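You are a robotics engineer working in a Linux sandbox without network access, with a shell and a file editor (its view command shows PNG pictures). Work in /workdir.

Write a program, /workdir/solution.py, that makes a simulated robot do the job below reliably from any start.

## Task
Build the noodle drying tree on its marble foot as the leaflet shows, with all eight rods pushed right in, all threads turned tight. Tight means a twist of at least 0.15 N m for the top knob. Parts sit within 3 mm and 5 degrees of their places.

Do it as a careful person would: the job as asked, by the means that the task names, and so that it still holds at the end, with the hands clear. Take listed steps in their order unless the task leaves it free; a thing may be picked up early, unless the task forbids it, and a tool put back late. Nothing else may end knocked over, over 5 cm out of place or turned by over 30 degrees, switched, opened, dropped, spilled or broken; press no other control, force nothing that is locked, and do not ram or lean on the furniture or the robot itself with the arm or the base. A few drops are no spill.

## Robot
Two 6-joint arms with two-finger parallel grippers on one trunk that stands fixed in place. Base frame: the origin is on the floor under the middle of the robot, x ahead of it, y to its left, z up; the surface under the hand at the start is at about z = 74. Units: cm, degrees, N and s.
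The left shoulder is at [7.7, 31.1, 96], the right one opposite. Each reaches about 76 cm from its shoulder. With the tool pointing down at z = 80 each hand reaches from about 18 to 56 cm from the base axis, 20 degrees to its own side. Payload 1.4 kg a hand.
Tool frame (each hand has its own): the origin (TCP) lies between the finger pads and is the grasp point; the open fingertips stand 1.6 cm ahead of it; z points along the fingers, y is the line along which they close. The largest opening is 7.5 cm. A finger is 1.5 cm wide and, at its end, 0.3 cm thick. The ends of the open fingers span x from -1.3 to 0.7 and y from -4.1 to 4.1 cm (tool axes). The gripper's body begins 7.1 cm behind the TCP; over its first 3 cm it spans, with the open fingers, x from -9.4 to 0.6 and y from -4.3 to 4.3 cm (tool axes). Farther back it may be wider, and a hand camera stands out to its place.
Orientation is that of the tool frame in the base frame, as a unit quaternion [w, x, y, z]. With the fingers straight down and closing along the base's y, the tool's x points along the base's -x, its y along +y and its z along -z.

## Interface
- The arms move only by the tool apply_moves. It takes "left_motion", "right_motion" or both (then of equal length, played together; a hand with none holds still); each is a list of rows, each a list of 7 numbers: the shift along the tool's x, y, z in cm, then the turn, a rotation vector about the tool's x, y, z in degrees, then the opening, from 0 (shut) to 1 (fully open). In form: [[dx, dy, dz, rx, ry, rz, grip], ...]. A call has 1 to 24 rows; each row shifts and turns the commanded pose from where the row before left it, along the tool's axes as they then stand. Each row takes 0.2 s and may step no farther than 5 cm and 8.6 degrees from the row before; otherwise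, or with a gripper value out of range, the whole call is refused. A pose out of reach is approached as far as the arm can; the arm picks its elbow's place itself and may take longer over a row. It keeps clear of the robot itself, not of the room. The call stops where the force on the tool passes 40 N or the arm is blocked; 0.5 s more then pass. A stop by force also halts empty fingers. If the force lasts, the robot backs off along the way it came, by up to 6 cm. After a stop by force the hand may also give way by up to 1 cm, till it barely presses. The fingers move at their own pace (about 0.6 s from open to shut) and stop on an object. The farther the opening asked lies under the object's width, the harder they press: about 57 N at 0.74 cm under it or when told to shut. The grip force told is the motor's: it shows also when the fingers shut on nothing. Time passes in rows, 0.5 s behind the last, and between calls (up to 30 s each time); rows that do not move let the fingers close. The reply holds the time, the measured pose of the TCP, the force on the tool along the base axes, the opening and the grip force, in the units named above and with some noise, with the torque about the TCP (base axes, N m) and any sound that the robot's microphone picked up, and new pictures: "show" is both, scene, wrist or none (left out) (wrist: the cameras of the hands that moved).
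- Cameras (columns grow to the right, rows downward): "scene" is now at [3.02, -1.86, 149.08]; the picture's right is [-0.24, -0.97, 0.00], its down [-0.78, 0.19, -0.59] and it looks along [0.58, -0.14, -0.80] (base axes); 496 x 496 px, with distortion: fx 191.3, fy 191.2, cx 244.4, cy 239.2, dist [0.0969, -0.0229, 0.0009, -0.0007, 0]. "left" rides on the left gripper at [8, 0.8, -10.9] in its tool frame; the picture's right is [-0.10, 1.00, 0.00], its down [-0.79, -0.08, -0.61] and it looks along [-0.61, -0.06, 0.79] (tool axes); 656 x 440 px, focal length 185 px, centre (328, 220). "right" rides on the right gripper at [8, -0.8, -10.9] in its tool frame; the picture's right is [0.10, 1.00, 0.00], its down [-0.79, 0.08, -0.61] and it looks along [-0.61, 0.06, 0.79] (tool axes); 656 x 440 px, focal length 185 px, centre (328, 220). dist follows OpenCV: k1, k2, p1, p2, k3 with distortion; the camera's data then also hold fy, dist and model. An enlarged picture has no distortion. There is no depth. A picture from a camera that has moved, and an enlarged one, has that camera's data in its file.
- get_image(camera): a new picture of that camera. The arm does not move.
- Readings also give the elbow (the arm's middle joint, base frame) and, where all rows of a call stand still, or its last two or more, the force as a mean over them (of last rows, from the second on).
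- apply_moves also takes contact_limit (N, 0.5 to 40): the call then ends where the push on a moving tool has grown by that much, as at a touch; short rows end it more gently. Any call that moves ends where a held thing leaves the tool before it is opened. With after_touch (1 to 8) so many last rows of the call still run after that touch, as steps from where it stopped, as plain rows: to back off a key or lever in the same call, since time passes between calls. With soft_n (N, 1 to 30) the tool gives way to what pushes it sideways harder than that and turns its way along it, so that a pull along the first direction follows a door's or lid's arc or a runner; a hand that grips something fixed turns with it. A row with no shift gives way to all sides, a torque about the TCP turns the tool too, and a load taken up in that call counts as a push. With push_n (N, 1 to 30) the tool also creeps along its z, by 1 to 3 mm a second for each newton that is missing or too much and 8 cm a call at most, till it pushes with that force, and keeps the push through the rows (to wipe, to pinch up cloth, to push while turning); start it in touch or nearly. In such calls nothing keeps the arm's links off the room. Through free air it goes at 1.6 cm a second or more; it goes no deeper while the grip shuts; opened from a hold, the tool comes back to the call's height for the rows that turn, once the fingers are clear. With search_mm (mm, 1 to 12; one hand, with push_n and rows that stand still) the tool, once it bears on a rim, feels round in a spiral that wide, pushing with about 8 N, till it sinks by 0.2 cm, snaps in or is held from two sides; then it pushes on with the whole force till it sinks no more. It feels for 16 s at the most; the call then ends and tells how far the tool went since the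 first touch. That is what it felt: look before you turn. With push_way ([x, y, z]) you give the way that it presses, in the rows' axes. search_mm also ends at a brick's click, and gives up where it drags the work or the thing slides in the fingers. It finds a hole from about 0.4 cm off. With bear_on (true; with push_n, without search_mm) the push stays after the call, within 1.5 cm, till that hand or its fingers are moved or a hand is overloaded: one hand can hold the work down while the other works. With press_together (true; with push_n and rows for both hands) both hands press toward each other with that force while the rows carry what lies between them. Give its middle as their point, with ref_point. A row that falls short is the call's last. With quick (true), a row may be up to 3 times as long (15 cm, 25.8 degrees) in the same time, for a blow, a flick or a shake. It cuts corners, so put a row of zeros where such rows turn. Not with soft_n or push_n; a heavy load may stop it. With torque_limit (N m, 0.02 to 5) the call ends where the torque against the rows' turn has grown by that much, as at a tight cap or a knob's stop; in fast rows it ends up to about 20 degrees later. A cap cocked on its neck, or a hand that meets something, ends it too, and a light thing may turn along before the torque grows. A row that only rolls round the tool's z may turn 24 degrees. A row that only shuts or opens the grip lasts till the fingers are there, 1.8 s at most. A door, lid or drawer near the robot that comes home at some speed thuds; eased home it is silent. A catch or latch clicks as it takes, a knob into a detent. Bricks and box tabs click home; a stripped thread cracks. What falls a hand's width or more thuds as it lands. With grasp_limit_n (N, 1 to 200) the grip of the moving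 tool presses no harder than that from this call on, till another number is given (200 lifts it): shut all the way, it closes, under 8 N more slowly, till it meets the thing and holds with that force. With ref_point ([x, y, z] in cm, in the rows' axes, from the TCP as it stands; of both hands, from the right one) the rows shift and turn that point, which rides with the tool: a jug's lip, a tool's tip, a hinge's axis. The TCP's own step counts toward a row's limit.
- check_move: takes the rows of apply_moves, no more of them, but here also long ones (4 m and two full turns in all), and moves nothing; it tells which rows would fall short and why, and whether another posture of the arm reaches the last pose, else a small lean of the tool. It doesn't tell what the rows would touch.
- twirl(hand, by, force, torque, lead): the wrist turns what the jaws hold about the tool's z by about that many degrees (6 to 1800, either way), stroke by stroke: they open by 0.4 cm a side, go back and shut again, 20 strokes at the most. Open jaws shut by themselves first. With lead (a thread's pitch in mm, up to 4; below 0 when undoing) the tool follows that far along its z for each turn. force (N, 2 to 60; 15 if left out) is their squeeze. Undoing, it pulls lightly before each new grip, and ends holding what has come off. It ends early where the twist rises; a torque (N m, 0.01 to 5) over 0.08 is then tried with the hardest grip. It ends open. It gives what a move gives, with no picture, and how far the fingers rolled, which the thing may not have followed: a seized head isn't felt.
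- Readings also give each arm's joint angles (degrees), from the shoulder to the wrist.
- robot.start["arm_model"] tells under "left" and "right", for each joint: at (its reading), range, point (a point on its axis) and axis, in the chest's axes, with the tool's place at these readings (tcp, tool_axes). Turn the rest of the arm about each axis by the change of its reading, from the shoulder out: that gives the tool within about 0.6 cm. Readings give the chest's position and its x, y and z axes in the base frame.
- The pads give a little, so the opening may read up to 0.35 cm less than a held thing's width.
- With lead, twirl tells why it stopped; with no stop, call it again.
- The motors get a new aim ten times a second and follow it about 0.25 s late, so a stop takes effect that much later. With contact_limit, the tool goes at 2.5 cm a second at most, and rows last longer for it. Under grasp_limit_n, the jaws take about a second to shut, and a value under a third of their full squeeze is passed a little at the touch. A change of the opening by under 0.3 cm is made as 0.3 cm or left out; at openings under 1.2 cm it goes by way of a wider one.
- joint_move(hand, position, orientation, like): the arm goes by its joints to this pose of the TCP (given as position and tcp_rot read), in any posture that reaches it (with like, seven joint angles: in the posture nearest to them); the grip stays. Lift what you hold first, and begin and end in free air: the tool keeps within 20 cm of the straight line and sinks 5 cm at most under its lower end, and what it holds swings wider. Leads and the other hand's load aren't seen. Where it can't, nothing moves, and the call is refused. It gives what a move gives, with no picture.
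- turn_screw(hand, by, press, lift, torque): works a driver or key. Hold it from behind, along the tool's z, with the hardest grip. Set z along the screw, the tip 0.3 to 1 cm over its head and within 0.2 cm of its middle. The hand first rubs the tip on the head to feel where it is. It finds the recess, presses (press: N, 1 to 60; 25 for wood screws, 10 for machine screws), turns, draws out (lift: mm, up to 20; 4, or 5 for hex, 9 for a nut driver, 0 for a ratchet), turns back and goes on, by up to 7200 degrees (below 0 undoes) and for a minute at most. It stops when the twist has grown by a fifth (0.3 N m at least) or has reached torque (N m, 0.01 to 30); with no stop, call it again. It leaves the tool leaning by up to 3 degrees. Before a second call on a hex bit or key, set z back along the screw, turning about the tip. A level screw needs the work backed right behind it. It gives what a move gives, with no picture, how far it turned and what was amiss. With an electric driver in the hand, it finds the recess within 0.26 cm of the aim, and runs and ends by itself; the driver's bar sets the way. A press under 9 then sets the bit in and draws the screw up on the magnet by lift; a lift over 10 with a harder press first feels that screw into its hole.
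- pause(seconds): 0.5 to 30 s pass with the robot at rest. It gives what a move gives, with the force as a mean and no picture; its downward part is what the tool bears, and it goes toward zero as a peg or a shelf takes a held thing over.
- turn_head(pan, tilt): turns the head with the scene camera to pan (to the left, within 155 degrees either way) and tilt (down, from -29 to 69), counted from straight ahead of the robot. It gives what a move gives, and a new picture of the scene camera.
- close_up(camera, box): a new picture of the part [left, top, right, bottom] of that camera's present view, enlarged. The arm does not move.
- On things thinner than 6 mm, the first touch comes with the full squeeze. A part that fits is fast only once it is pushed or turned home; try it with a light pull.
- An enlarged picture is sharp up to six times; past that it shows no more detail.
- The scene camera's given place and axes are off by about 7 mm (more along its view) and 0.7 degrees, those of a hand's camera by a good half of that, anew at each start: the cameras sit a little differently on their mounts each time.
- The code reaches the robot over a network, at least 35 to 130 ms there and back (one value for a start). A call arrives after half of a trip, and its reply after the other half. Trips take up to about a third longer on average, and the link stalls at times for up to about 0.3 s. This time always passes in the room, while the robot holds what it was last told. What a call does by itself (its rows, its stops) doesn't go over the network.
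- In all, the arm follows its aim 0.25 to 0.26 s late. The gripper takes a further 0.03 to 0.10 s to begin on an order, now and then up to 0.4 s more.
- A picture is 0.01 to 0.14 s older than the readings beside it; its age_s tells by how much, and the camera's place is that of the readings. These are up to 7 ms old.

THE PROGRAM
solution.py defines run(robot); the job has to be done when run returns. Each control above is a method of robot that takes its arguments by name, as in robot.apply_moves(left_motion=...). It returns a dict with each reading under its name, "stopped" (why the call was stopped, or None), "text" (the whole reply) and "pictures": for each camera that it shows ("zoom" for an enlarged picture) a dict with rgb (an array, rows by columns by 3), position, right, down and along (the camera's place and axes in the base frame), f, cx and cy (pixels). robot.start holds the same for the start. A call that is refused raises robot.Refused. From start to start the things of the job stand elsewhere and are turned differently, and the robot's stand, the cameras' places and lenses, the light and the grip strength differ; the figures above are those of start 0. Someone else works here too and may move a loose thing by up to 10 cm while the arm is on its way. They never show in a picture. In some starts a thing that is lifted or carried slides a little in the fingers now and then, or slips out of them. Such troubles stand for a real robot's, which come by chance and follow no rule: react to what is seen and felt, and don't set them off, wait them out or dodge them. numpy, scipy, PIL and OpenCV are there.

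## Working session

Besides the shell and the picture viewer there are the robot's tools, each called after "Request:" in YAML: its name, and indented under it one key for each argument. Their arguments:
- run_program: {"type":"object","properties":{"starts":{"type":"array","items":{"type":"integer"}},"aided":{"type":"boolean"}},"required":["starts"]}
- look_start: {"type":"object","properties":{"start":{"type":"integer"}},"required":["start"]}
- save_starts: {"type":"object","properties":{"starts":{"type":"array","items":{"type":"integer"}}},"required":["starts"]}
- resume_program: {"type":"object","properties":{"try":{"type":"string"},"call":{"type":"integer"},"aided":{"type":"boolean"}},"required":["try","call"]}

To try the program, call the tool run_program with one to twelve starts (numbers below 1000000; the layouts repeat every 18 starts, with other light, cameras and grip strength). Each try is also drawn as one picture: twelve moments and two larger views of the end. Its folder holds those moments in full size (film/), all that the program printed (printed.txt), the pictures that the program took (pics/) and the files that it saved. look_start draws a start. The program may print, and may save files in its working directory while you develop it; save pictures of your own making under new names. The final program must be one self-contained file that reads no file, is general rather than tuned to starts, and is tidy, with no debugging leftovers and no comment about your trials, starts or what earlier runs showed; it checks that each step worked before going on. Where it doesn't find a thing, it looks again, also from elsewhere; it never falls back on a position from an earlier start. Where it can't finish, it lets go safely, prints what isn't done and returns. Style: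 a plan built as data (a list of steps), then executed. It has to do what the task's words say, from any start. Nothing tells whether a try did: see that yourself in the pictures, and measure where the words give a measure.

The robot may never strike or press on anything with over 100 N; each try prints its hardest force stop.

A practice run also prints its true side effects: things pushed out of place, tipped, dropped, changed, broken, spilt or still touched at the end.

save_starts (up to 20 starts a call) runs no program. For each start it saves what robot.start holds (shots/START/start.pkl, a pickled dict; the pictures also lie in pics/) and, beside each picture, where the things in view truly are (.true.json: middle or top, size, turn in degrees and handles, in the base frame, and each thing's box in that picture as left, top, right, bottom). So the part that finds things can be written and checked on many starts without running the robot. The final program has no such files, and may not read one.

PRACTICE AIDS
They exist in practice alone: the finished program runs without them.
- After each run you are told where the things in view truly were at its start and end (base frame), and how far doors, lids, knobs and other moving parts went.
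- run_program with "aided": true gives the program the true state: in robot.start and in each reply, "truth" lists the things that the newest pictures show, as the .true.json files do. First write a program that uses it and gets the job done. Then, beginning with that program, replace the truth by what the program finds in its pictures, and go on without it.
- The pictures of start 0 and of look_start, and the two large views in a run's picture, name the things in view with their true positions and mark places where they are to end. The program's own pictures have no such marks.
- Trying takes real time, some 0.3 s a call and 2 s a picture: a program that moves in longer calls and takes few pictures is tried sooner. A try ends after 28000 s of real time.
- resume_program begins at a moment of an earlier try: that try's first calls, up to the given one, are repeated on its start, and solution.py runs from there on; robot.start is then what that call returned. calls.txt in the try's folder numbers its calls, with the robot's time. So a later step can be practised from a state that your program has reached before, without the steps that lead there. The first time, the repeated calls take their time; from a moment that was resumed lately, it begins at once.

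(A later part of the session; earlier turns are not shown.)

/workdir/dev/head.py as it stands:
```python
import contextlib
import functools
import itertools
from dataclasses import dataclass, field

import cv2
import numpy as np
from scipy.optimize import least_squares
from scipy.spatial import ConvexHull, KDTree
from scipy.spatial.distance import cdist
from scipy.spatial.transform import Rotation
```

```bash
cd /workdir; grep -v -E "^  fit" runs/050_start17/dbg.txt | cut -c1-200
```

```text
 search1 c626 left  rod 2 mark 0.81 [68.6  15.36 74.24] tilt 92
lean 55 mid [68.33 15.23 74.6 ] spare 12.009865318060267 [([68.9, 15.5, 74.5], -175.0)]
c632 t996 cpu7 down left p [70.03 15.64 75.09] F [ 2.8 -0.7 -0.1] gap 0.0 [ 0.16  0.08 -0.07 -0.06 -0.29 -0.07] [([68.9, 15.5, 74.5], -175.0)]
c634 t997 cpu7 pull 1 left p [69.1  15.75 75.23] F [-1.1  1.4  0.3] gap 0.0 [ 0.21  0.4   0.07  0.   -0.55  0.21] [([68.6, 15.5, 74.5], -175.0)]
c636 t998 cpu8 pull 2 left p [68.16 15.47 75.42] F [ 2.   0.  -0.3] gap 0.0 [ 0.25  0.33  0.26  0.1  -0.77  0.43] [([68.1, 15.3, 74.5], -175.0)]
c638 t1000 cpu8 pull 3 left p [67.3  15.36 75.58] F [0.8 0.1 0. ] gap 0.0 [ 0.36  0.43  0.42 -0.14 -0.98  0.57] [([67.4, 15.0, 74.5], -175.0)]
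c640 t1001 cpu8 pull 4 left p [66.28 15.03 75.65] F [ 1.9 -0.2  0.4] gap 0.0 [ 0.32  0.32  0.49 -0.24 -1.11  0.6 ] [([66.7, 14.9, 74.5], -175.0)]
after [([66.7, 14.9, 74.5], 5.0)]
 search4 c644 left  rod 2 mark 0.67 [66.69 14.86 74.36] tilt 90
lean 45 mid [66.63 14.85 74.45] spare 14.873480480882069 [([66.7, 14.9, 74.5], 5.0)]
c650 t1014 cpu14 down left p [67.9  14.97 75.5 ] F [-0.9  0.3  1.3] gap 0.0 [ 0.1   0.01  0.31 -0.18 -0.41 -0.1 ] [([66.7, 14.9, 74.5], 5.0)]
c652 t1015 cpu14 pull 1 left p [67.03 15.09 75.29] F [1.3 0.  0.3] gap 0.0 [ 0.23  0.22  0.1  -0.23 -0.63  0.14] [([66.7, 14.9, 74.5], -175.0)]
c654 t1016 cpu14 pull 2 left p [66.12 14.94 75.5 ] F [ 3.8 -1.5 -1.7] gap 0.0 [ 0.32  0.17  0.31 -0.34 -1.08  0.25] [([66.1, 14.8, 74.5], 5.0)]
c656 t1018 cpu14 pull 3 left p [65.29 14.86 75.71] F [ 2.3 -0.2 -0.4] gap 0.0 [ 0.48  0.17  0.52 -0.13 -1.25  0.6 ] [([65.5, 14.7, 74.5], -174.0)]
c658 t1019 cpu14 pull 4 left p [64.33 14.74 75.8 ] F [ 0.7  0.8 -0.6] gap 0.0 [ 0.52  0.15  0.61 -0.39 -1.46  0.4 ] [([64.8, 14.6, 74.5], -174.0)]
c660 t1021 cpu14 pull 5 left p [63.39 14.66 75.94] F [ 0.5 -0.6  0.6] gap 0.0 [ 0.57  0.16  0.74 -0.42 -1.72  0.29] [([64.1, 14.6, 74.5], -174.0)]
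after [([64.1, 14.6, 74.5], 6.0)]
 search7 c665 left  rod 2 mark 0.90 [64.08 14.61 74.25] tilt 91
lean 35 mid [63.91 14.61 74.54] spare 13.579014614484688 [([64.1, 14.6, 74.5], 6.0)]
c672 t1038 cpu21 down left p [64.87 14.71 75.42] F [ 1.5 -0.8  0.9] gap 0.0 [-0.07 -0.   -0.   -0.01  0.1  -0.15] [([64.1, 14.6, 74.5], 6.0)]
c674 t1040 cpu21 pull 1 left p [64.14 14.91 75.47] F [ 1.8 -0.4  0.5] gap 0.0 [ 0.2   0.3   0.05 -0.06 -0.29  0.09] [([64.0, 14.6, 74.5], -173.0)]
c676 t1041 cpu21 pull 2 left p [63.15 14.76 75.64] F [ 1.4 -0.8 -0.5] gap 0.0 [ 0.2   0.25  0.22  0.01 -0.6  -0.07] [([63.2, 14.5, 74.5], -174.0)]
c678 t1043 cpu21 pull 3 left p [62.28 14.62 75.73] F [ 1.7 -1.   0. ] gap 0.0 [ 0.33  0.21  0.31  0.11 -1.04 -0.05] [([62.4, 14.4, 74.5], -174.0)]
c680 t1044 cpu21 pull 4 left p [61.32 14.51 75.85] F [ 0.7 -0.6  0. ] gap 0.0 [ 0.36  0.2   0.42 -0.06 -0.97  0.24] [([61.6, 14.3, 74.5], -174.0)]
c682 t1045 cpu21 pull 5 left p [60.44 14.42 75.98] F [ 2.4 -0.2 -0.1] gap 0.0 [ 0.48  0.21  0.55 -0.15 -1.24  0.29] [([60.8, 14.3, 74.5], -173.0)]
after [([60.7, 14.3, 74.5], 7.0)]
 search11 c687 left  rod 2 mark 0.96 [60.73 14.3  74.31] tilt 90
lean 25 mid [60.67 14.36 74.48] spare 11.788752638407772 [([60.7, 14.3, 74.5], 7.0)]
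c693 t1060 cpu27 down left p [61.68 14.5  75.48] F [ 2.8 -0.5  0. ] gap 0.0 [-0.02  0.01  0.03  0.1  -0.15 -0.03] [([60.7, 14.3, 74.5], 7.0)]
c695 t1061 cpu27 pull 1 left p [61.08 14.48 75.5 ] F [ 1.8 -0.5  0.9] gap 0.0 [ 0.37  0.11  0.05 -0.1  -0.93 -0.01] [([60.7, 14.3, 74.5], 7.0)]
c697 t1063 cpu27 pull 2 left p [60.09 14.33 75.61] F [ 0.8  0.8 -0.6] gap 0.0 [ 0.37  0.08  0.16  0.18 -0.99 -0.12] [([59.9, 14.2, 74.5], 7.0)]
c699 t1064 cpu27 pull 3 left p [59.04 14.19 75.68] F [-1.   1.   2.1] gap 0.0 [ 0.31  0.05  0.22 -0.06 -0.76 -0.25] [([58.9, 14.1, 74.5], -173.0)]
c701 t1066 cpu27 pull 4 left p [58.22 14.02 75.86] F [ 4.9 -1.9  0.3] gap 0.0 [ 0.49 -0.    0.4  -0.16 -1.35  0.05] [([58.1, 14.0, 74.5], -173.0)]
c703 t1067 cpu27 pull 5 left p [57.27 13.91 75.87] F [ 1.8 -1.3 -0.3] gap 0.0 [ 0.53  0.01  0.41  0.   -1.5   0.08] [([57.2, 13.9, 74.5], -173.0)]
c705 t1068 cpu28 pull 6 left p [56.35 13.8  75.91] F [1.6 0.8 0.5] gap 0.0 [ 0.6   0.01  0.46  0.06 -1.73  0.25] [([56.4, 13.7, 74.5], -173.0)]
after [([56.3, 13.7, 74.5], 7.0)]
```

```bash
cd /workdir; ls; ls dev src; wc -l src/*.py; cat dev/mk.sh; cat dev/e_r.py
```

```text
__pycache__
dev
layouts.py
pics
runs
shots
solution.py
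src
start0
dev:
base0.py
batch.py
cases.pkl
cases.py
chk.py
cl.py
cmp.py
dr.sh
e1.py
e10.py
e11.py
e12.py
e2.py
e3.py
e4.py
e5.py
e6.py
e7.py
e8.py
e9.py
e_b.py
e_common.py
e_dbg.py
e_drop.py
e_r.py
e_x.py
e_y.py
ekf.py
far.py
g2.py
head.py
hs.py
hue.py
judge.py
kin0.py
l.py
lg.sh
load.py
mc.py
mem.py
mk.sh
mock.py
mock2.py
mock3.py
mont.py
one.py
pushes.py
replay.py
resc.py
rp.py
rp2.py
rr.py
searches.pkl
src_v1
src_v10
src_v11
src_v12
src_v13
src_v14
src_v2
src_v3
src_v4
src_v5
src_v6
src_v7
src_v8
src_v9
src_v9pre
ss.py
sub.py
sur.py
sur2.py
sv.py
t1.py
t10.py
t11.py
t12.py
t13.py
t14.py
t15.py
t16.py
t17.py
t18.py
t19.py
t2.py
t20.py
t21.py
t22.py
t23.py
t24.py
t25.py
t26.py
t27.py
t28.py
t29.py
t3.py
t30.py
t31.py
t32.py
t33.py
t34.py
t35.py
t36.py
t37.py
t38.py
t39.py
t4.py
t40.py
t41.py
t42.py
t43.py
t44.py
t45.py
t46.py
t47.py
t48.py
t49.py
t5.py
t50.py
t51.py
t52.py
t6.py
t7.py
t8.py
t9.py
txt.py
which.txt
why.py

src:
a_geom.py
b_shape.py
c_parts.py
c_view.py
c_wfind.py
d_kin.py
e_belief.py
f_plan.py
g_arm.py
h_cell.py
i_watch.py
i_xfind.py
j_hold.py
k_skills.py
l_fit.py
m_screw.py
n_steps.py
    96 src/a_geom.py
   191 src/b_shape.py
   122 src/c_parts.py
   232 src/c_view.py
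   213 src/c_wfind.py
    76 src/d_kin.py
   163 src/e_belief.py
   185 src/f_plan.py
   185 src/g_arm.py
   178 src/h_cell.py
    51 src/i_watch.py
   179 src/i_xfind.py
   201 src/j_hold.py
   153 src/k_skills.py
   261 src/l_fit.py
   135 src/m_screw.py
   144 src/n_steps.py
  2765 total
#!/bin/bash
# usage: mk.sh main.py  -> solution.py = head + src + main
cd /workdir
( cat dev/head.py; for f in src/*.py; do echo; echo; cat $f; done; echo; cat "$@" ) > solution.py
python3 -m py_compile solution.py
def truth(cell):
    r=cell.call('get_image',camera='left');tr=r.get('truth',[]);tr=tr['things'] if isinstance(tr,dict) else tr
    return [(t['centre'],t.get('yaw')) for t in tr if t['name'].startswith('drying rod') and t['centre'][2]<75]
def main(robot):
    cell=restore(robot,'/workdir/runs/049_start17/ck_640.pkl');BASE[0]=623
    for a in cell.arms.values():
        a.command=None;a.read(robot.start);a.bias=np.zeros(6);a.opening=a.gap/OPEN
    arm=cell.arms['left'];name='rod 2'
    for lean,pull in ((55,3),(45,4),(35,4),(25,5)):
        arm.set_gap(2.6);cell.belief.loosen(name,doubt((2,2,.1),(1,1,8)))
        if not inspect(cell,name) and not look_again(cell,name): break
        T=cell.belief[name];mid=apply(T,7*Z);out=unit(np.cross(T[:3,2],Z));out*=np.sign(out@(mid-arm_base('left')))
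        o=lean+8;behind=0.5/np.tan(np.radians((90-o)/2))+0.8
        best=max((aimed(np.r_[(mid+behind*out)[:2],mid[2]-.5],heading(out),lean,roll)@shift(y=0,z=-1.6) for roll in (90,-90)),key=arm.spare)
        best=shift(z=0.3*np.sin(np.radians(lean))-.1)@best
        LOG('lean',lean,'mid',mid,'spare',arm.spare(best),truth(cell))
        if arm.spare(best)<2: continue
        arm.opening=0;arm.travel(shift(z=4)@best);cell.look(arm.camera,name);arm.glide(shift(z=1.5)@best);arm.settle(shift(z=1.5)@best,within=.25)
        arm.glide(best,step=.5);show(arm,'down',offset(arm.tool,best),truth(cell))
        for k in range(pull+1):
            arm.glide(pose(-out*(k+1))@best,step=.4);show(arm,f'pull {k+1}',offset(arm.tool,pose(-out*(k+1))@best),truth(cell))
        arm.glide(shift(z=5)@arm.tool);LOG('after',truth(cell))
    stand_clear(cell)
```

```bash
cd /workdir; cat src/j_hold.py src/k_skills.py
```

```text
# ---------------------------------------------------------------- ways to hold a part

@dataclass(frozen=True)
class Holding:
    """How a kind of part may be held: lean from its axis, height on it, depth short of the TCP."""
    width: float
    leans: tuple
    heights: tuple
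    depths: tuple
    turns: int = 4
    length: float = 0.0    # given where either end may be up
    skews: tuple = (0,)    # degrees by which the fingers may be askew of its faces as they shut
    ends: tuple = ()       # further heights, good enough only for moving it about

    @functools.cache
    def twins(self, flips=True):
        """The moves that leave the part looking the same."""
        twins = [turn(Z, 360 * k / self.turns) for k in range(self.turns)]
        if self.length and flips:
            twins += [S @ shift(z=self.length) @ turn(Y, 180) for S in twins]
        return twins


UPRIGHT_LEANS = (35, 25, 15, 45, 55, 65, 80, 95, 110, 125, 0, -15, -30, -45, -60, -75, -90, -110)
LONG_LEANS = (65, 58, 75, 85, 95, 105, 120, -60, -80, -100, -120)
SKEWS = (0, -7, 7, -13, 13, -19, 19, -25, 25)
HUB_HOLDING = Holding(6.0, (35, 25, 15, 45, 55, 70, 90, 0, -15, -30), (1.7,), (0.2, 0.6, 1.0), length=HUB_HEIGHT)
HOLDING = {
    'stick': Holding(1.0, LONG_LEANS, (8, 7, 9.5, 11), (0.7, 1.0, 1.3), skews=SKEWS, ends=(1.4, 3, 5, 12.8)),
    'post': Holding(2.4, LONG_LEANS, (9, 8, 10.5, 12, 13.5), (0.7, 1.0, 1.3), skews=SKEWS, ends=(4, 6)),
    'dark hub': HUB_HOLDING, 'red hub': HUB_HOLDING,
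    'spacer': Holding(2.6, UPRIGHT_LEANS[:-2], (2.0,), (0.2, 0.6, 1.0), length=SPACER_HEIGHT),
    'knob': Holding(3.25, UPRIGHT_LEANS, (2.1,), (0.0, 0.4, 0.8), turns=24),
    'rod': Holding(1.0, (75, 60, 90, 105, 118, 130, -75, -60, -95), (7.5, 6, 9.5, 5), (0.7, 1.25),
                   turns=24, length=ROD_LENGTH, ends=(1.2, 3)),
}
HOVER, RETREAT, DIP = 5.0, 3.5, 0.6


def above(T, distance):
    """A tool pose drawn away from the table, halfway between straight up and straight back."""
    return pose(distance * unit(Z - T[:3, 2])) @ T


def drawn_back(T, seat):
    """A tool pose drawn back from a part in its seat, but never toward what bears the part."""
    way, axis = -T[:3, 2], seat[:3, 2]
    return pose(RETREAT * unit(way - min(0, way @ axis) * axis)) @ T


def gap_for(name):
    return min(OPEN, HOLDING[kind_of(name)].width + 1.6)


@functools.cache
def grasps_of(kind, anyhow):
    """Tool poses in a part's frame, each with a cost; the first of each list is liked best."""
    holding, grasps = HOLDING[kind], []
    palm = gripper_shape(OPEN).solids[-2:] + CAMERA_SOLIDS
    proper = list(itertools.product(holding.leans, holding.heights, holding.depths))
    makeshift = itertools.product(range(-150, 151, 15), holding.heights + holding.ends, (*holding.depths[-1:], 1.45))
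    for lean, height, depth in dict.fromkeys([*proper, *makeshift] if anyhow else proper):
        cost = min(abs(lean - holding.leans[0]) / 60, 0.9) + abs(height - holding.heights[0]) / 8
        cost += (lean, height, depth) not in proper
        grasp = shift(z=height) @ aimed((0, 0, 0), 0, lean) @ shift(z=-depth)
        if min(solid.distance(apply(inv(grasp), part_points(kind))).min() for solid in palm) > 0.3:
            grasps.append((cost + abs(depth - holding.depths[0]) / 2, grasp))
    return grasps


class Reach:
    """What the ways of handling one part cost one arm, with the other arm out of the way.

    With anyhow, those count too that are good enough only for moving the part about.
    """

    def __init__(self, cell, arm, name, moved=None, anyhow=False):
        self.arm, self.name, self.holding, self.anyhow = arm, name, HOLDING[kind_of(name)], anyhow
        self.body = Body(arm.hand, gap_for(name), at_work=True)
        self.webbed = Body(arm.hand, gap_for(name), at_work=True, webbed=True, dip=DIP * anyhow)
        self.room = cell.room(moved={name: None, **(moved or {})})
        self.eye = mount(arm.hand)[:3, 3]
        self.tried = [grasp for hand, grasp in cell.tried.get(name, ()) if hand == arm.hand]

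    def cheapest(self, body, choices, limit=np.inf):
        """Of (cost, tool poses to pass through, label) choices, the one that costs least, as (cost, label)."""
        priced = []
        for cost, poses, label in choices:
            spare = self.arm.spare(poses[0])
            spare = min([spare, *map(self.arm.spare, poses[1:])]) if spare > 2 else spare
            if spare > 2:
                priced.append((cost + 2.5 * np.exp(-(spare - 2) / 7), poses, label))
        best = (limit, None)
        for cost, poses, label in sorted(priced, key=lambda c: c[0]):
            if cost < best[0]:
                postures = np.array([joints_for(self.arm.hand, T) for T in poses])
                clearance = body.clearances([*postures, *(postures[1:] + postures[:-1]) / 2], self.room).min()
                cost += 2.5 * np.exp(-(clearance - 0.5) / 0.7) if clearance > 0.5 else np.inf
                best = (cost, label) if cost < best[0] else best
        return best if best[1] is not None else (np.inf, None)

    def allows(self, T):
        return self.cheapest(self.webbed, [(0.0, [T], True)])[1]

    def taking(self, place, grasp, limit=np.inf):
        """The best twin and skew for taking the part at a place, or setting it down there, with a grasp."""
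        ways = itertools.product(self.holding.twins(), self.holding.skews)
        poses = [(place @ S @ turn(Z, skew) @ grasp, S, skew) for S, skew in ways]
        choices = [(self.awkwardness(T, abs(skew)), [T, above(T, HOVER)], (S, skew))
                   for T, S, skew in poses if T[2, 2] < 0.1 and abs(T[2, 1]) < 0.75]
        return self.cheapest(self.webbed, choices, limit)

    def awkwardness(self, T, skew):
        """The fingers are to shut on a level line, square to the part, and in view of the hand's camera."""
        slant = abs(T[2, 1])
        return 2 * slant + 8 * max(0, slant - 0.45) + skew / 20 + max(0, skew - 13) / 4 + 3 * self.is_blind(T)

    def is_blind(self, T):
        """Whether the robot's plate comes between the hand's camera and the grasp point on the way to T."""
        eye = apply(T, self.eye) + 2 * Z
        return eye[0] < PLATE.solids[0].high[0] and PLATE.solids[0].hides(T[None, :3, 3] - Z, eye, 0.5)[0]

    def fitting(self, seat, stroke, grasp):
        """The best twin for fitting the part so held into its seat, and for drawing the hand back."""
        lift = pose((stroke + 2.5) * seat[:3, 2])
        poses = [(seat @ S @ grasp, S) for S in self.holding.twins(flips=False)]
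        return self.cheapest(self.body, [(0.0, [lift @ T, T, drawn_back(T, seat)], S) for T, S in poses])

    def grasps(self, price):
        """The grasps for which a price is finite, with that added to their cost."""
        priced = [(cost + price(grasp)[0], grasp) for cost, grasp in grasps_of(kind_of(self.name), self.anyhow)]
        return sorted((g for g in priced if np.isfinite(g[0])), key=lambda g: g[0])

    def choose(self, place, grasps):
        """Of some priced grasps, the one that best suits a place as well; those tried before cost more."""
        best = Choice(np.inf)
        for cost, grasp in grasps:
            cost += 0.8 * sum(angle(grasp[:3, 2], old[:3, 2]) < 8 for old in self.tried)
            taking, way = self.taking(place, grasp, best.cost - cost) if cost < best.cost else (np.inf, None)
            if way:
                best = Choice(cost + taking, self.arm, self.name, place @ way[0], way[1], grasp)
        return best


@dataclass(order=True)
class Choice:
    """An arm, the pose of a part on the table, and the skew and grasp with which it is held there."""
    cost: float
    arm: Arm = field(default=None, compare=False)
    name: str = field(default=None, compare=False)
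    place: np.ndarray = field(default=None, compare=False)
    skew: float = field(default=0.0, compare=False)
    grasp: np.ndarray = field(default=None, compare=False)


class Errand:
    """The grasps with which a kind of part can go into a seat, supposing that some things have moved."""

    def __init__(self, cell, name, seat, stroke, moved=None):
        self.cell, self.moved = cell, moved
        reaches = [Reach(cell, arm, name, moved) for arm in cell.arms.values()]
        self.grasps = {reach.arm: reach.grasps(functools.partial(reach.fitting, seat, stroke)) for reach in reaches}

    def choose(self, name, place):
        return min(Reach(self.cell, arm, name, self.moved).choose(place, grasps) for arm, grasps in self.grasps.items())

    def price(self, name):
        return lambda place: self.choose(name, place).cost


def resting_turns(kind):
    """The ways in which a kind of part may be set down."""
    upright = [] if kind in ('stick', 'post', 'rod') else [0] if kind == 'knob' else [0, 30, 60]
    lying = [] if 'hub' in kind else range(0, 180 if HOLDING[kind].length else 360, 30)
    tilt = 81.5 if kind == 'knob' else 90
    return [rot(Z * way) for way in upright] + [rot(Z * way) @ rot(Y * tilt) for way in lying]


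def free_places(cell, name, near):
    """Poses in which a part may be set down, well clear of all else; its rests and those near a point come first."""
    kind, room = kind_of(name), cell.room(moved={name: None})
    shape, things, kept = SHAPES[kind], KDTree(room.points[:, :2]), []
    board, rests = RESTS.get(kind, (None, ()))
    if rests and cell.knows(board):
        others = KDTree(cell.room(moved={name: None, board: None}).points)
        places = sorted((cell.belief[board] @ rest for rest in rests), key=lambda T: norm(T[:3, 3] - near))
        yield from (T for T in places if others.query(apply(T, part_points(kind)))[0].min() > 1.6)

    def is_free(T):
        points = apply(T, part_points(kind))
        for top, halves in room.slabs:
            beside = (np.abs(apply(inv(top), points)[:, :2]) - halves).max(axis=1)
            if beside.min() < 1.5 and (beside.max() > -1.5 or min(halves) < 9):
                return False
        return cell.table.distance(points).max() < -6.5 and things.query(points[:, :2])[0].min() > 3.5

    for spot_at in sorted(grid(np.arange(24, 57, 2.0), np.arange(-50, 51, 2.0), [TABLE]), key=lambda p: norm(p - near)):
        if all(norm(spot_at - other) > 6 for other in kept):
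            places = list(filter(is_free, (pose(spot_at, R) @ pose(-shape.middle) for R in resting_turns(kind))))
            kept += [spot_at] * bool(places)
            yield from (shift(z=-room.drop(apply(T, shape.corners()))) @ T for T in places)
# ---------------------------------------------------------------- taking parts and setting them down

def rename_axes(belief, name, T):
    """Describe a symmetric part by T, another of its equal frames."""
    slot, before = belief.slots[name], belief.values[name]
    belief.values[name] = before @ inv(belief[name]) @ T
    change = np.eye(len(belief.cov))
    change[slot, slot] = lever(belief.values[name][:3, 3] - before[:3, 3])
    belief.cov = change @ belief.cov @ change.T


def close_on(arm, name, squeeze=200):
    """Shut the fingers, and make sure that they hold the part."""
    arm.set_gap(0, grasp_limit_n=squeeze)
    width = HOLDING[kind_of(name)].width
    if not width - 0.5 < arm.gap < width + 0.25:
        arm.set_gap(gap_for(name))
        arm.glide(arm.tool @ shift(z=-RETREAT))
        text = f'the fingers missed the {name}'
        raise Trouble(text) if arm.belief.parents[name] else Lost(name, text)


def grip_part(arm, name):
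    """Shut the fingers on a part; the pads centre it and square it to themselves."""
    close_on(arm, name)
    belief, arm.held = arm.belief, name
    belief.attach(name, arm.hand)
    belief.loosen(name, doubt((0.08, 0.3, 0.08), (3, 1, 3), arm.tool))
    grip = arm.grip
    along_part = -grip[:3, 3] @ grip[:3, 2]
    axis = grip[:3, 2] * (1, 0, 1)
    side = grip[:3, 0] if HOLDING[kind_of(name)].turns > 4 else np.cross(Y, axis) * np.sign(grip[1, 1])
    squared = frame(apply(grip, (0, 0, along_part)) * (1, 0, 1), axis, side) @ shift(z=-along_part)
    carry = lever(arm.tool[:3, 3] - belief[name][:3, 3])
    information = carry.T @ firmness((np.inf, 0.02, np.inf), (0.3, np.inf, 0.3), arm.tool) @ carry
    belief.relate(name, arm.hand, arm.tool @ squared, information)


def take(cell, choice):
    """Pick a part up in the chosen way."""
    belief, arm, name, grasp = cell.belief, choice.arm, choice.name, turn(Z, choice.skew) @ choice.grasp
    cell.tried.setdefault(name, []).append((arm.hand, grasp))
    rename_axes(belief, name, choice.place)
    rest(cell.other(arm))
    arm.opening = gap_for(name) / OPEN
    for go, height in ((arm.travel, HOVER), (arm.glide, 2.0)):
        go(above(belief[name] @ grasp, height))
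        if not cell.look(arm.camera, name, least=0.5) and cell.in_sight(arm.camera, name, 0.4):
            belief.loosen(name, lying_doubt(kind_of(name), belief[name], 0.7, 0.2, 1.5, 4))
            if not cell.look(arm.camera, name, least=0.6):
                raise Lost(name, f'the {name} is not where it was')
        change = offset(belief[name] @ grasp, choice.place @ grasp)
        if norm(change[:3]) > 1 or norm(change[3:]) > 6:
            if not Reach(cell, arm, name, anyhow=True).allows(belief[name] @ grasp):
                raise Trouble(f'the {name} lies otherwise than it seemed')
    arm.settle(above(belief[name] @ grasp, 2.0), within=0.15)
    arm.glide(belief[name] @ grasp, step=1.0)
    arm.settle(belief[name] @ grasp, within=0.4, tries=1)
    grip_part(arm, name)
    belief.loosen(name, doubt(0, (0, 0, 0.6 * choice.skew), belief[name]))
    arm.glide(above(arm.tool, HOVER))


def set_down(cell, choice):
    """Put the held part on the table in the chosen way."""
    arm, place = choice.arm, choice.place @ turn(Z, choice.skew)
    rest(cell.other(arm))
    arm.travel(above(place @ inv(arm.grip), HOVER))
    arm.glide(shift(z=0.6) @ place @ inv(arm.grip))
    arm.glide(shift(z=-0.15) @ place @ inv(arm.grip), step=0.15)
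    name = arm.release(None)
    arm.set_gap(gap_for(name))
    arm.glide(above(arm.tool, HOVER))
    cell.unsure.add(name)


def put_away(cell, arm):
    """Set the held part down where that is easy; the longer the search, the less is asked."""
    reach, best = Reach(cell, arm, arm.held, anyhow=True), Choice(np.inf)
    for k, place in enumerate(free_places(cell, arm.held, arm.tool[:3, 3])):
        best = min(best, reach.choose(place, [(0, inv(arm.grip))]))
        if best.cost < k / 20:
            break
    if best.arm is None:
        raise Trouble(f'there is no place to set the {arm.held} down')
    set_down(cell, best)


def relay(cell, name, price):
    """Move a part to a free place for which a price is low; tell whether there was a way to."""
    reaches = [Reach(cell, arm, name, anyhow=True) for arm in cell.arms.values()]
    here, best = cell.belief[name], (np.inf, None)
    grasps = [reach.grasps(functools.partial(reach.taking, here))[:60] for reach in reaches]
    for k, place in enumerate(free_places(cell, name, here[:3, 3]) if any(grasps) else ()):
        first = min(reach.choose(place, some) for reach, some in zip(reaches, grasps))
        if first.cost < best[0]:
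            best = min(best, (first.cost + price(place), first), key=lambda b: b[0])
        if best[0] < 3 + k / 20:
            break
    if first := best[1]:
        take(cell, Reach(cell, first.arm, name, anyhow=True).choose(here, [(0, first.grasp)]))
        set_down(cell, first)
    return bool(first)


def rearrange(cell, name, errand):
    """Lay a part so that it suits an errand; if it is hemmed in, move the nearest other part away first."""
    own = KDTree(apply(cell.belief[name], part_points(kind_of(name))))

    def distance(other, place):
        return own.query(apply(place, part_points(kind_of(other))))[0].min()

    if relay(cell, name, errand.price(name)):
        return
    others = [other for other in PARTS + RODS if other != name and cell.knows(other) and not cell.belief.parents[other]]
    for gap, other in sorted((distance(other, cell.belief[other]), other) for other in others):
        if gap < 10:
            find(cell, other)
            if relay(cell, other, lambda place: 0 if distance(other, place) > 12 else np.inf):
                return
    raise Missing(f'the {name} lies where it cannot be taken')


def loose_parts(cell, kind):
    """The parts of a kind that may be taken next, made sure of."""
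    names = [name for name in PARTS + RODS if kind_of(name) == kind and not cell.belief.parents.get(name)]
    for name in names:
        if cell.knows(name) and name in cell.unsure and inspect(cell, name):
            return [name]
    if not any(map(cell.knows, names)):
        find(cell, names[0])
    return list(filter(cell.knows, names))


def way_to_take(cell, kind, seat, stroke, moved=None):
    """Choose a part and a grasp that will serve to fit it, laying things out anew where there is none.

    A part that has strayed is seen to first, before the growing tree bars the way to it.
    """
    for arm in cell.arms.values():
        if arm.held:
            put_away(cell, arm)
    for _ in range(5):
        names = loose_parts(cell, kind)
        errand = Errand(cell, names[0], seat(), stroke, moved)
        usable = {name: choice for name in names if (choice := errand.choose(name, cell.belief[name])).arm}
        strayed = [name for name in names if 0 < len(cell.tried.get(name, ())) < 4]
        if not usable:
            rearrange(cell, names[0], errand)
        elif not any(relay(cell, name, errand.price(name)) for name in strayed if name not in usable):
            return min(usable.values(), key=lambda choice: (
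                choice.name not in strayed, choice.cost - 0.02 * norm(choice.place[:3, 3] - arm_base('right'))))
    raise Missing(f'the {kind} could not be taken so that it fits')
```

```bash
cd /workdir; cat src/f_plan.py src/g_arm.py
```

```text
# ---------------------------------------------------------------- room for the arms

ARM_SOLIDS = [(1, block((-4.5, 4.5), (-5.5, 5.5), (0, 31))), (2, block((-4, 28), (-4.5, 4.5), (0.5, 10.5))),
              (3, block((-4, 11), (-4.5, 4.5), (-4, 7.5)))]
CAMERA_SOLIDS = [block((6.6, 10), (-2.2, 2.2), (-14, -10.6)), block((-2, 7), (-1.4, 1.4), (-13, -11.8))]


def surface_points(solids, spacing=1.0):
    """Points along the lines between each solid's corners."""
    points = []
    for solid in solids:
        for a, b in itertools.combinations(solid.points, 2):
            points.append(np.linspace(a, b, 2 + int(norm(b - a) / spacing)))
    points = np.vstack(points)
    return points[np.unique((points / (0.7 * spacing)).round(), axis=0, return_index=True)[1]]


def grid(xs, ys, zs):
    return np.stack(np.meshgrid(xs, ys, zs), axis=-1).reshape(-1, 3)


# The plate under the arms and the head's mast, with the margin that the arms keep from them.
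TRUNK = np.vstack([grid([16.9], np.arange(-44, 44.1, 0.5), [78.7, 82.3, 86.0]),
                   grid(np.arange(-6, 16, 2.0), np.arange(-44, 45, 2.0), [86.0]),
                   grid([-1.5], [-3.0, 0, 3.0], np.arange(88, 150, 2.0))])
LINK_RADIUS, GRAZE = 5.0, 0.25
WAY_LOW, WAY_HIGH = JOINT_LOW + (4, 4, 43, 4, 14, 4), JOINT_HIGH - (4, 4, 6, 4, 14, 4)


@functools.cache
def part_points(kind):
    if kind == 'leaflet':
        a, b, _, d = SHAPES[kind].solids[0].points[:4]
        return a + grid(np.linspace(0, 1, 22), np.linspace(0, 1, 30), [0])[:, :2] @ [b - a, d - a]
    return surface_points(SHAPES[kind].solids[1 if 'board' in kind else 0:], 1.5 if kind == 'foot' else 0.6)


@dataclass
class Room:
    """What an arm has to keep clear of: points, and slabs given as (pose of the top, half sizes)."""
    points: np.ndarray
    slabs: list

    def height(self, points, dip=0.0):
        """For each row of points, how far the nearest is from the slabs and from a level that far under the table."""
        least = points[..., 2] - TABLE + dip
        for top, halves in self.slabs:
            local = apply(inv(top), points)
            beside = (np.abs(local[..., :2]) - halves).max(axis=-1)
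            least = np.minimum(least, np.maximum(local[..., 2], beside))
        return least.min(axis=-1)

    def drop(self, points):
        """How far some points may sink till one rests on the table or well inside a slab."""
        least = points[:, 2].min() - TABLE
        for top, halves in self.slabs:
            local = apply(inv(top), points)
            over = np.all(np.abs(local[:, :2]) + 0.8 * (min(halves) > 3) < halves, axis=1)
            least = local[over, 2].min(initial=least)
        return least


class Body:
    """An arm with its hand at one opening and what it holds, as convex pieces.

    At work on a part, the fingers may come much nearer to things than the rest, and graze what it lies on.
    If they are webbed, nothing may come between them either. With a dip they may be sent that much
    too low, so that the bare table bears them.
    """

    def __init__(self, hand, gap, load=None, at_work=False, webbed=False, dip=0.0):
        *tips, palm, wrist = gripper_shape(round(gap, 1)).solids
        if webbed:
            tips = [Convex(np.vstack([tip.points, tip.points * (1, -1, 1)])) for tip in tips[:len(tips) // 2]]
        if load is not None:
            kind, grip = load
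            tips.append(Convex(apply(grip, SHAPES[kind].corners())))
        self.hand, self.dip = hand, dip
        self.groups = [(6, tips, 2.5 if at_work else 1.0), (6, [palm, wrist] + CAMERA_SOLIDS, 1.0)]
        self.groups += [(link, [solid], 1.0) for link, solid in ARM_SOLIDS]
        self.corners = [np.vstack([solid.points for solid in solids]) for _, solids, _ in self.groups]

    def clearances(self, postures, room, enough=4.0):
        frames, least = links(self.hand, np.asarray(postures)), np.full(len(postures), enough)
        for (link, solids, weight), corners in zip(self.groups, self.corners):
            axes, places = frames[link][:, :3, :3], frames[link][:, :3, 3]
            if link == 6:
                world = corners @ axes.transpose(0, 2, 1) + places[:, None]
                height = room.height(world, self.dip) + GRAZE if weight > 1 else room.height(world)
                least = np.minimum(least, weight * height)
                base, shoulder, elbow = (frames[k][:, :3, 3] for k in range(3))
                for a, b in (base - 10 * Z, base), (shoulder, elbow):
                    least = np.minimum(least, from_segments(world, a, b) - LINK_RADIUS)
            low, high = corners.min(axis=0), corners.max(axis=0)
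            middles, radius = axes @ (low + high) / 2 + places, norm(high - low) / 2 + enough
            points = room.points[within(room.points, middles.min(axis=0), middles.max(axis=0), radius)]
            rows, columns = np.nonzero(cdist(middles, points) < radius)
            local = np.einsum('ki,kij->kj', points[columns] - places[rows], axes[rows])
            for solid in solids:
                near = within(local, solid.low, solid.high, enough / weight)
                np.minimum.at(least, rows[near], weight * solid.distance(local[near]))
        return least

    def clearance(self, q, room):
        return float(self.clearances([q], room)[0])

    def points(self, q):
        frames = links(self.hand, q)
        return np.vstack([apply(frames[link], surface_points(solids, 2.0)) for link, solids, _ in self.groups])


def within(points, low, high, margin):
    return np.all((points > low - margin) & (points < high + margin), axis=1)


def from_segments(points, a, b):
    """For each row of points, how far the nearest is from that row's segment."""
    points, run = points - a[:, None], (b - a)[:, None]
    share = np.clip((points * run).sum(axis=-1, keepdims=True) / (run ** 2).sum(axis=-1, keepdims=True), 0, 1)
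    return np.linalg.norm(points - share * run, axis=-1).min(axis=1, initial=np.inf)


def joint_steps(a, b, degrees):
    travel = np.abs(b - a) @ (1.6, 1.4, 1.2, 0.8, 0.7, 0.5)
    return np.linspace(a, b, 2 + int(travel / degrees))[1:]


def route(body, start, goal, room, errors):
    """Corners of a free way in joint space, as wide of everything as may be; or None.

    errors are rows of degrees by which the joints may be off their readings on the way.
    """
    ends = np.array([start, goal])
    low = np.maximum(ends.min(axis=0) - (25, 35, 35, 45, 45, 60), WAY_LOW + errors.max(axis=0, initial=0))
    high = np.minimum(ends.max(axis=0) + (25, 15, 25, 35, 45, 60), WAY_HIGH + errors.min(axis=0, initial=0))
    at_ends = body.clearances(ends, room) - 0.15

    def free(margin, a, b):
        postures = joint_steps(a, b, 2.5)
        needed = np.minimum((at_ends + 0.02 * margin * cdist(postures, ends, 'cityblock')).min(axis=1), margin)
        return all((body.clearances(postures[k::4], room, margin) >= needed[k::4]).all()
                   for k in (3, 1, 0, 2) if k < len(postures))

    for margin, tries in ((2.5, 250), (1.6, 500), (0.9, 1500)):
        way = grown_way(body.hand, start, goal, low, np.maximum(low, high), functools.partial(free, margin), tries)
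        if way is not None:
            return straightened(way, functools.partial(free, margin))
    return None


def grown_way(hand, start, goal, low, high, free, tries):
    """Grow trees of free steps from both ends till they meet; lifts and retreats are tried first."""
    if free(start, goal):
        return [start, goal]
    rng = np.random.default_rng(1)
    trees = [[[start]], [[goal]]]
    for k in range(tries):
        own, other = trees[k % 2], trees[1 - k % 2]
        if k < 8 or k % 6 < 2:
            branch = own[rng.integers(len(own))]
            T = links(hand, branch[-1])[-1]
            away = rng.uniform(0, 8) * Z - rng.uniform(0, 6) * T[:3, 2] + rng.normal(0, min(k / 10, 3), 3)
            q = np.clip(joints_for(hand, pose(away) @ T), low, high)
        else:
            target = rng.uniform(low, high)
            branch = min(own, key=lambda way: norm(way[-1] - target))
            q = branch[-1] + (target - branch[-1]) * min(1, rng.uniform(8, 45) / norm(target - branch[-1]))
        if free(branch[-1], q):
            own.append(branch + [q])
            meeting = min(other, key=lambda way: norm(way[-1] - q))
            if free(q, meeting[-1]):
                way = own[-1] + meeting[::-1]
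                return way[::-1] if k % 2 else way
    return None


def straightened(way, free):
    for _ in range(3):
        way = [way[0]] + [q for a, b in zip(way, way[1:]) for q in ((a + b) / 2, b)]
        kept, k = [way[0]], 0
        while k < len(way) - 1:
            k = next(j for j in range(len(way) - 1, k, -1) if j == k + 1 or free(way[k], way[j]))
            kept.append(way[k])
        way = kept
    return way
# ---------------------------------------------------------------- moving an arm

BASE_PLAY = 0.1
CATCH_UP = 1.0    # degrees by which a joint's error can change in the time of a row
STIFFNESS = np.array([80, 80, 80, 10, 10, 10.0])
FRICTION = np.array([0.07, 0.33, 0.14, 0.15, 0.17, 0.27])


class Trouble(Exception):
    """A step did not work out."""


class Missing(Trouble):
    """A thing is nowhere to be found, or cannot be reached."""


class Lost(Trouble):
    """A part is not where it was believed to be."""

    def __init__(self, name, text):
        super().__init__(text)
        self.name = name


class Slipped(Lost):
    """A part has left the fingers."""


class Arm:
    """One arm, moved by true tool poses; it makes up for its joints' friction and give."""

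    def __init__(self, cell, hand):
        self.cell, self.hand, self.belief = cell, hand, cell.belief
        self.camera = hand + ' camera'
        self.opening, self.play, self.held = 1.0, 0.0, None
        self.drift, self.bias = np.zeros(6), np.zeros(6)
        self.motors = self.command = None

    def read(self, reply):
        w, *xyz = reply[self.hand + '_tcp_rot']
        self.reading = pose(reply[self.hand + '_position'], Rotation.from_quat([*xyz, w]).as_matrix())
        self.gap = reply[self.hand + '_finger_gap']
        self.force, self.torque = (np.array(reply[self.hand + key]) for key in ('_wrist_force', '_ft_torque'))
        motors = joints_for(self.hand, self.reading)
        if self.command is None:
            self.command = self.reading
        else:
            self.play = float(np.clip(self.play - (motors - self.motors)[0], -BASE_PLAY, BASE_PLAY))
        self.motors = motors
        self.belief.moved(self.hand, motors + np.eye(6)[0] * self.play)

    @property
    def tool(self):
        return self.belief[self.hand]

    @property
    def joints(self):
        return joints_for(self.hand, self.tool)

    @property
    def grip(self):
        """Where the held thing is in the tool frame."""
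        return self.belief.values[self.held]

    def body(self):
        load = (kind_of(self.held), self.grip) if self.held else None
        return Body(self.hand, max(self.gap, self.opening * OPEN), load)

    def spare(self, T):
        """Degrees that the joints and their readings have to spare with the tool truly at T."""
        joints = joints_for(self.hand, T)
        if slack(joints) < 0:
            return slack(joints)
        motors = self.belief.rough_motors(self.hand, T, joints)
        return min(slack(joints), slack(motors), (2 * motors[2] - joints[2] - 22) / 2)

    def give(self, T, load, point):
        """How far the joints give way when the tool exerts a force and a torque at a point."""
        rates = jacobian(self.hand, joints_for(self.hand, T), apply(T, point))
        return np.degrees(rates.T @ np.r_[load, 0, 0, 0][:6] / STIFFNESS)

    def commands(self, poses, load=(0, 0, 0), point=(0, 0, 0)):
        """The commands under which the tool goes through these poses while it exerts a load."""
        commands, belief, last = [], self.belief, self.belief.motors[self.hand]
        for T in poses:
            q = belief.motors_for(self.hand, T)
            self.drift = np.clip(self.drift + (q - last) / 0.12, -1, 1)
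            lead = self.bias + (FRICTION + np.eye(6)[0] * BASE_PLAY) * self.drift + self.give(T, load, point)
            change = np.abs(belief.joint_errors(self.hand, q) - belief.joint_errors(self.hand, last)).max()
            commands.extend(links(self.hand, np.linspace(last, q, 2 + int(change / CATCH_UP))[1:] + lead)[-1])
            last = q
        return commands

    def rows(self, commands, step=3.5, degrees=8.0):
        """Rows that lead the command through these poses, on straight lines between them."""
        rows = []
        for goal in commands:
            d = offset(goal, self.command)
            count = int(max(norm(d[:3]) / step, norm(d[3:]) / degrees)) + 1
            for mark in [nudged(self.command, d * (k + 1) / count) for k in range(count)]:
                change = inv(self.command) @ mark
                row = np.round([*change[:3, 3], *rotvec(change)], 2)    # as the robot rounds it
                self.command = self.command @ pose(row[:3], rot(row[3:]))
                rows.append([*map(float, row), self.opening])
        return rows

    def drive(self, commands, step=3.5, degrees=8.0, **options):
        """Send the command through some poses; tell whether it got to the last."""
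        rows = self.rows(commands, step, degrees)
        for k in range(0, len(rows), 24):
            reply = self.cell.call('apply_moves', **{self.hand + '_motion': rows[k:k + 24]}, **options)
            if cut_short := bool(reply['stopped'] or 'out of reach' in reply['text']):
                self.stay(reply)
                break
        if self.held and not self.grips(self.held):
            name = self.release(None)
            raise Slipped(name, f'the {name} slipped out of the fingers')
        return not cut_short

    def stay(self, reply):
        """After a call that was cut short, make the pose that it ended at the commanded one."""
        self.command, self.bias = self.reading, np.zeros(6)
        position, orientation, like = (list(reply[self.hand + key]) for key in ('_position', '_tcp_rot', '_joint angles'))
        with contextlib.suppress(self.cell.robot.Refused):
            self.cell.call('joint_move', hand=self.hand, position=position, orientation=orientation, like=like)

    def grips(self, name):
        return self.gap > HOLDING[kind_of(name)].width - 0.6

    def release(self, parent):
        """Note that the held part now goes with something else."""
        name, self.held = self.held, None
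        self.belief.attach(name, parent)
        return name

    def move(self, *poses, load=(0, 0, 0), point=(0, 0, 0), **options):
        return self.drive(self.commands(poses, load, point), **options)

    def glide(self, T, step=1.5, **options):
        """Go to T on a straight line."""
        start, d = self.tool, offset(T, self.tool)
        count = int(max(norm(d[:3]) / step, norm(d[3:]) / 6)) + 1
        return self.move(*(nudged(start, d * (k + 1) / count) for k in range(count)), **options)

    def learn(self, T):
        """In free air, what a move to T fell short by is added to the next ones."""
        short = self.belief.motors_for(self.hand, T) - self.belief.motors[self.hand]
        self.bias = np.clip(self.bias + 0.4 * short, -2, 2)

    def settle(self, T, point=(0, 0, 0), within=0.1, tries=4):
        """In free air, bring a point of the tool to where T puts it."""
        for _ in range(tries):
            d = offset(T @ pose(point), self.tool @ pose(point))
            if norm(d[:3]) < within and norm(d[3:]) < 0.4 + 3 * within:
                break
            self.glide(T)
            self.learn(T)

    def set_gap(self, gap, **options):
        self.opening = float(np.clip(gap / OPEN, 0, 1))
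        return self.drive([self.command], **options)

    def way_to(self, T):
        """Tool poses on a way to T that keeps clear of everything known; where it is tight, they lie closer."""
        start, goal, body, room = self.joints, joints_for(self.hand, T), self.body(), self.cell.room(self)
        errors = np.array([start - self.motors, goal - self.belief.motors_for(self.hand, T)])
        way = route(body, start, goal, room, errors)
        if way is None:
            raise Trouble(f'no free way for the {self.hand} arm')
        poses = [self.tool]
        for a, b in zip(way, way[1:]):
            postures = joint_steps(a, b, 1.0)
            fine, paces = links(self.hand, postures)[-1], np.maximum(body.clearances(postures, room, 2.2) / 2.2, 0.3)
            for this, following, pace in zip(fine, [*fine[1:], None], paces):
                d = offset(following, poses[-1]) if following is not None else np.full(6, np.inf)
                if norm(d[:3]) > 3.3 * pace or norm(d[3:]) > 7.5 * pace:
                    poses.append(this)
        return poses[1:]

    def travel(self, T):
        for _ in range(3):
            self.move(*self.way_to(T), step=4.5, degrees=8.5)
            if norm(offset(T, self.tool)[:3]) < 2.5 and norm(offset(T, self.tool)[3:]) < 8:
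                return self.learn(T)
        raise Trouble(f'the {self.hand} arm was held up')
```

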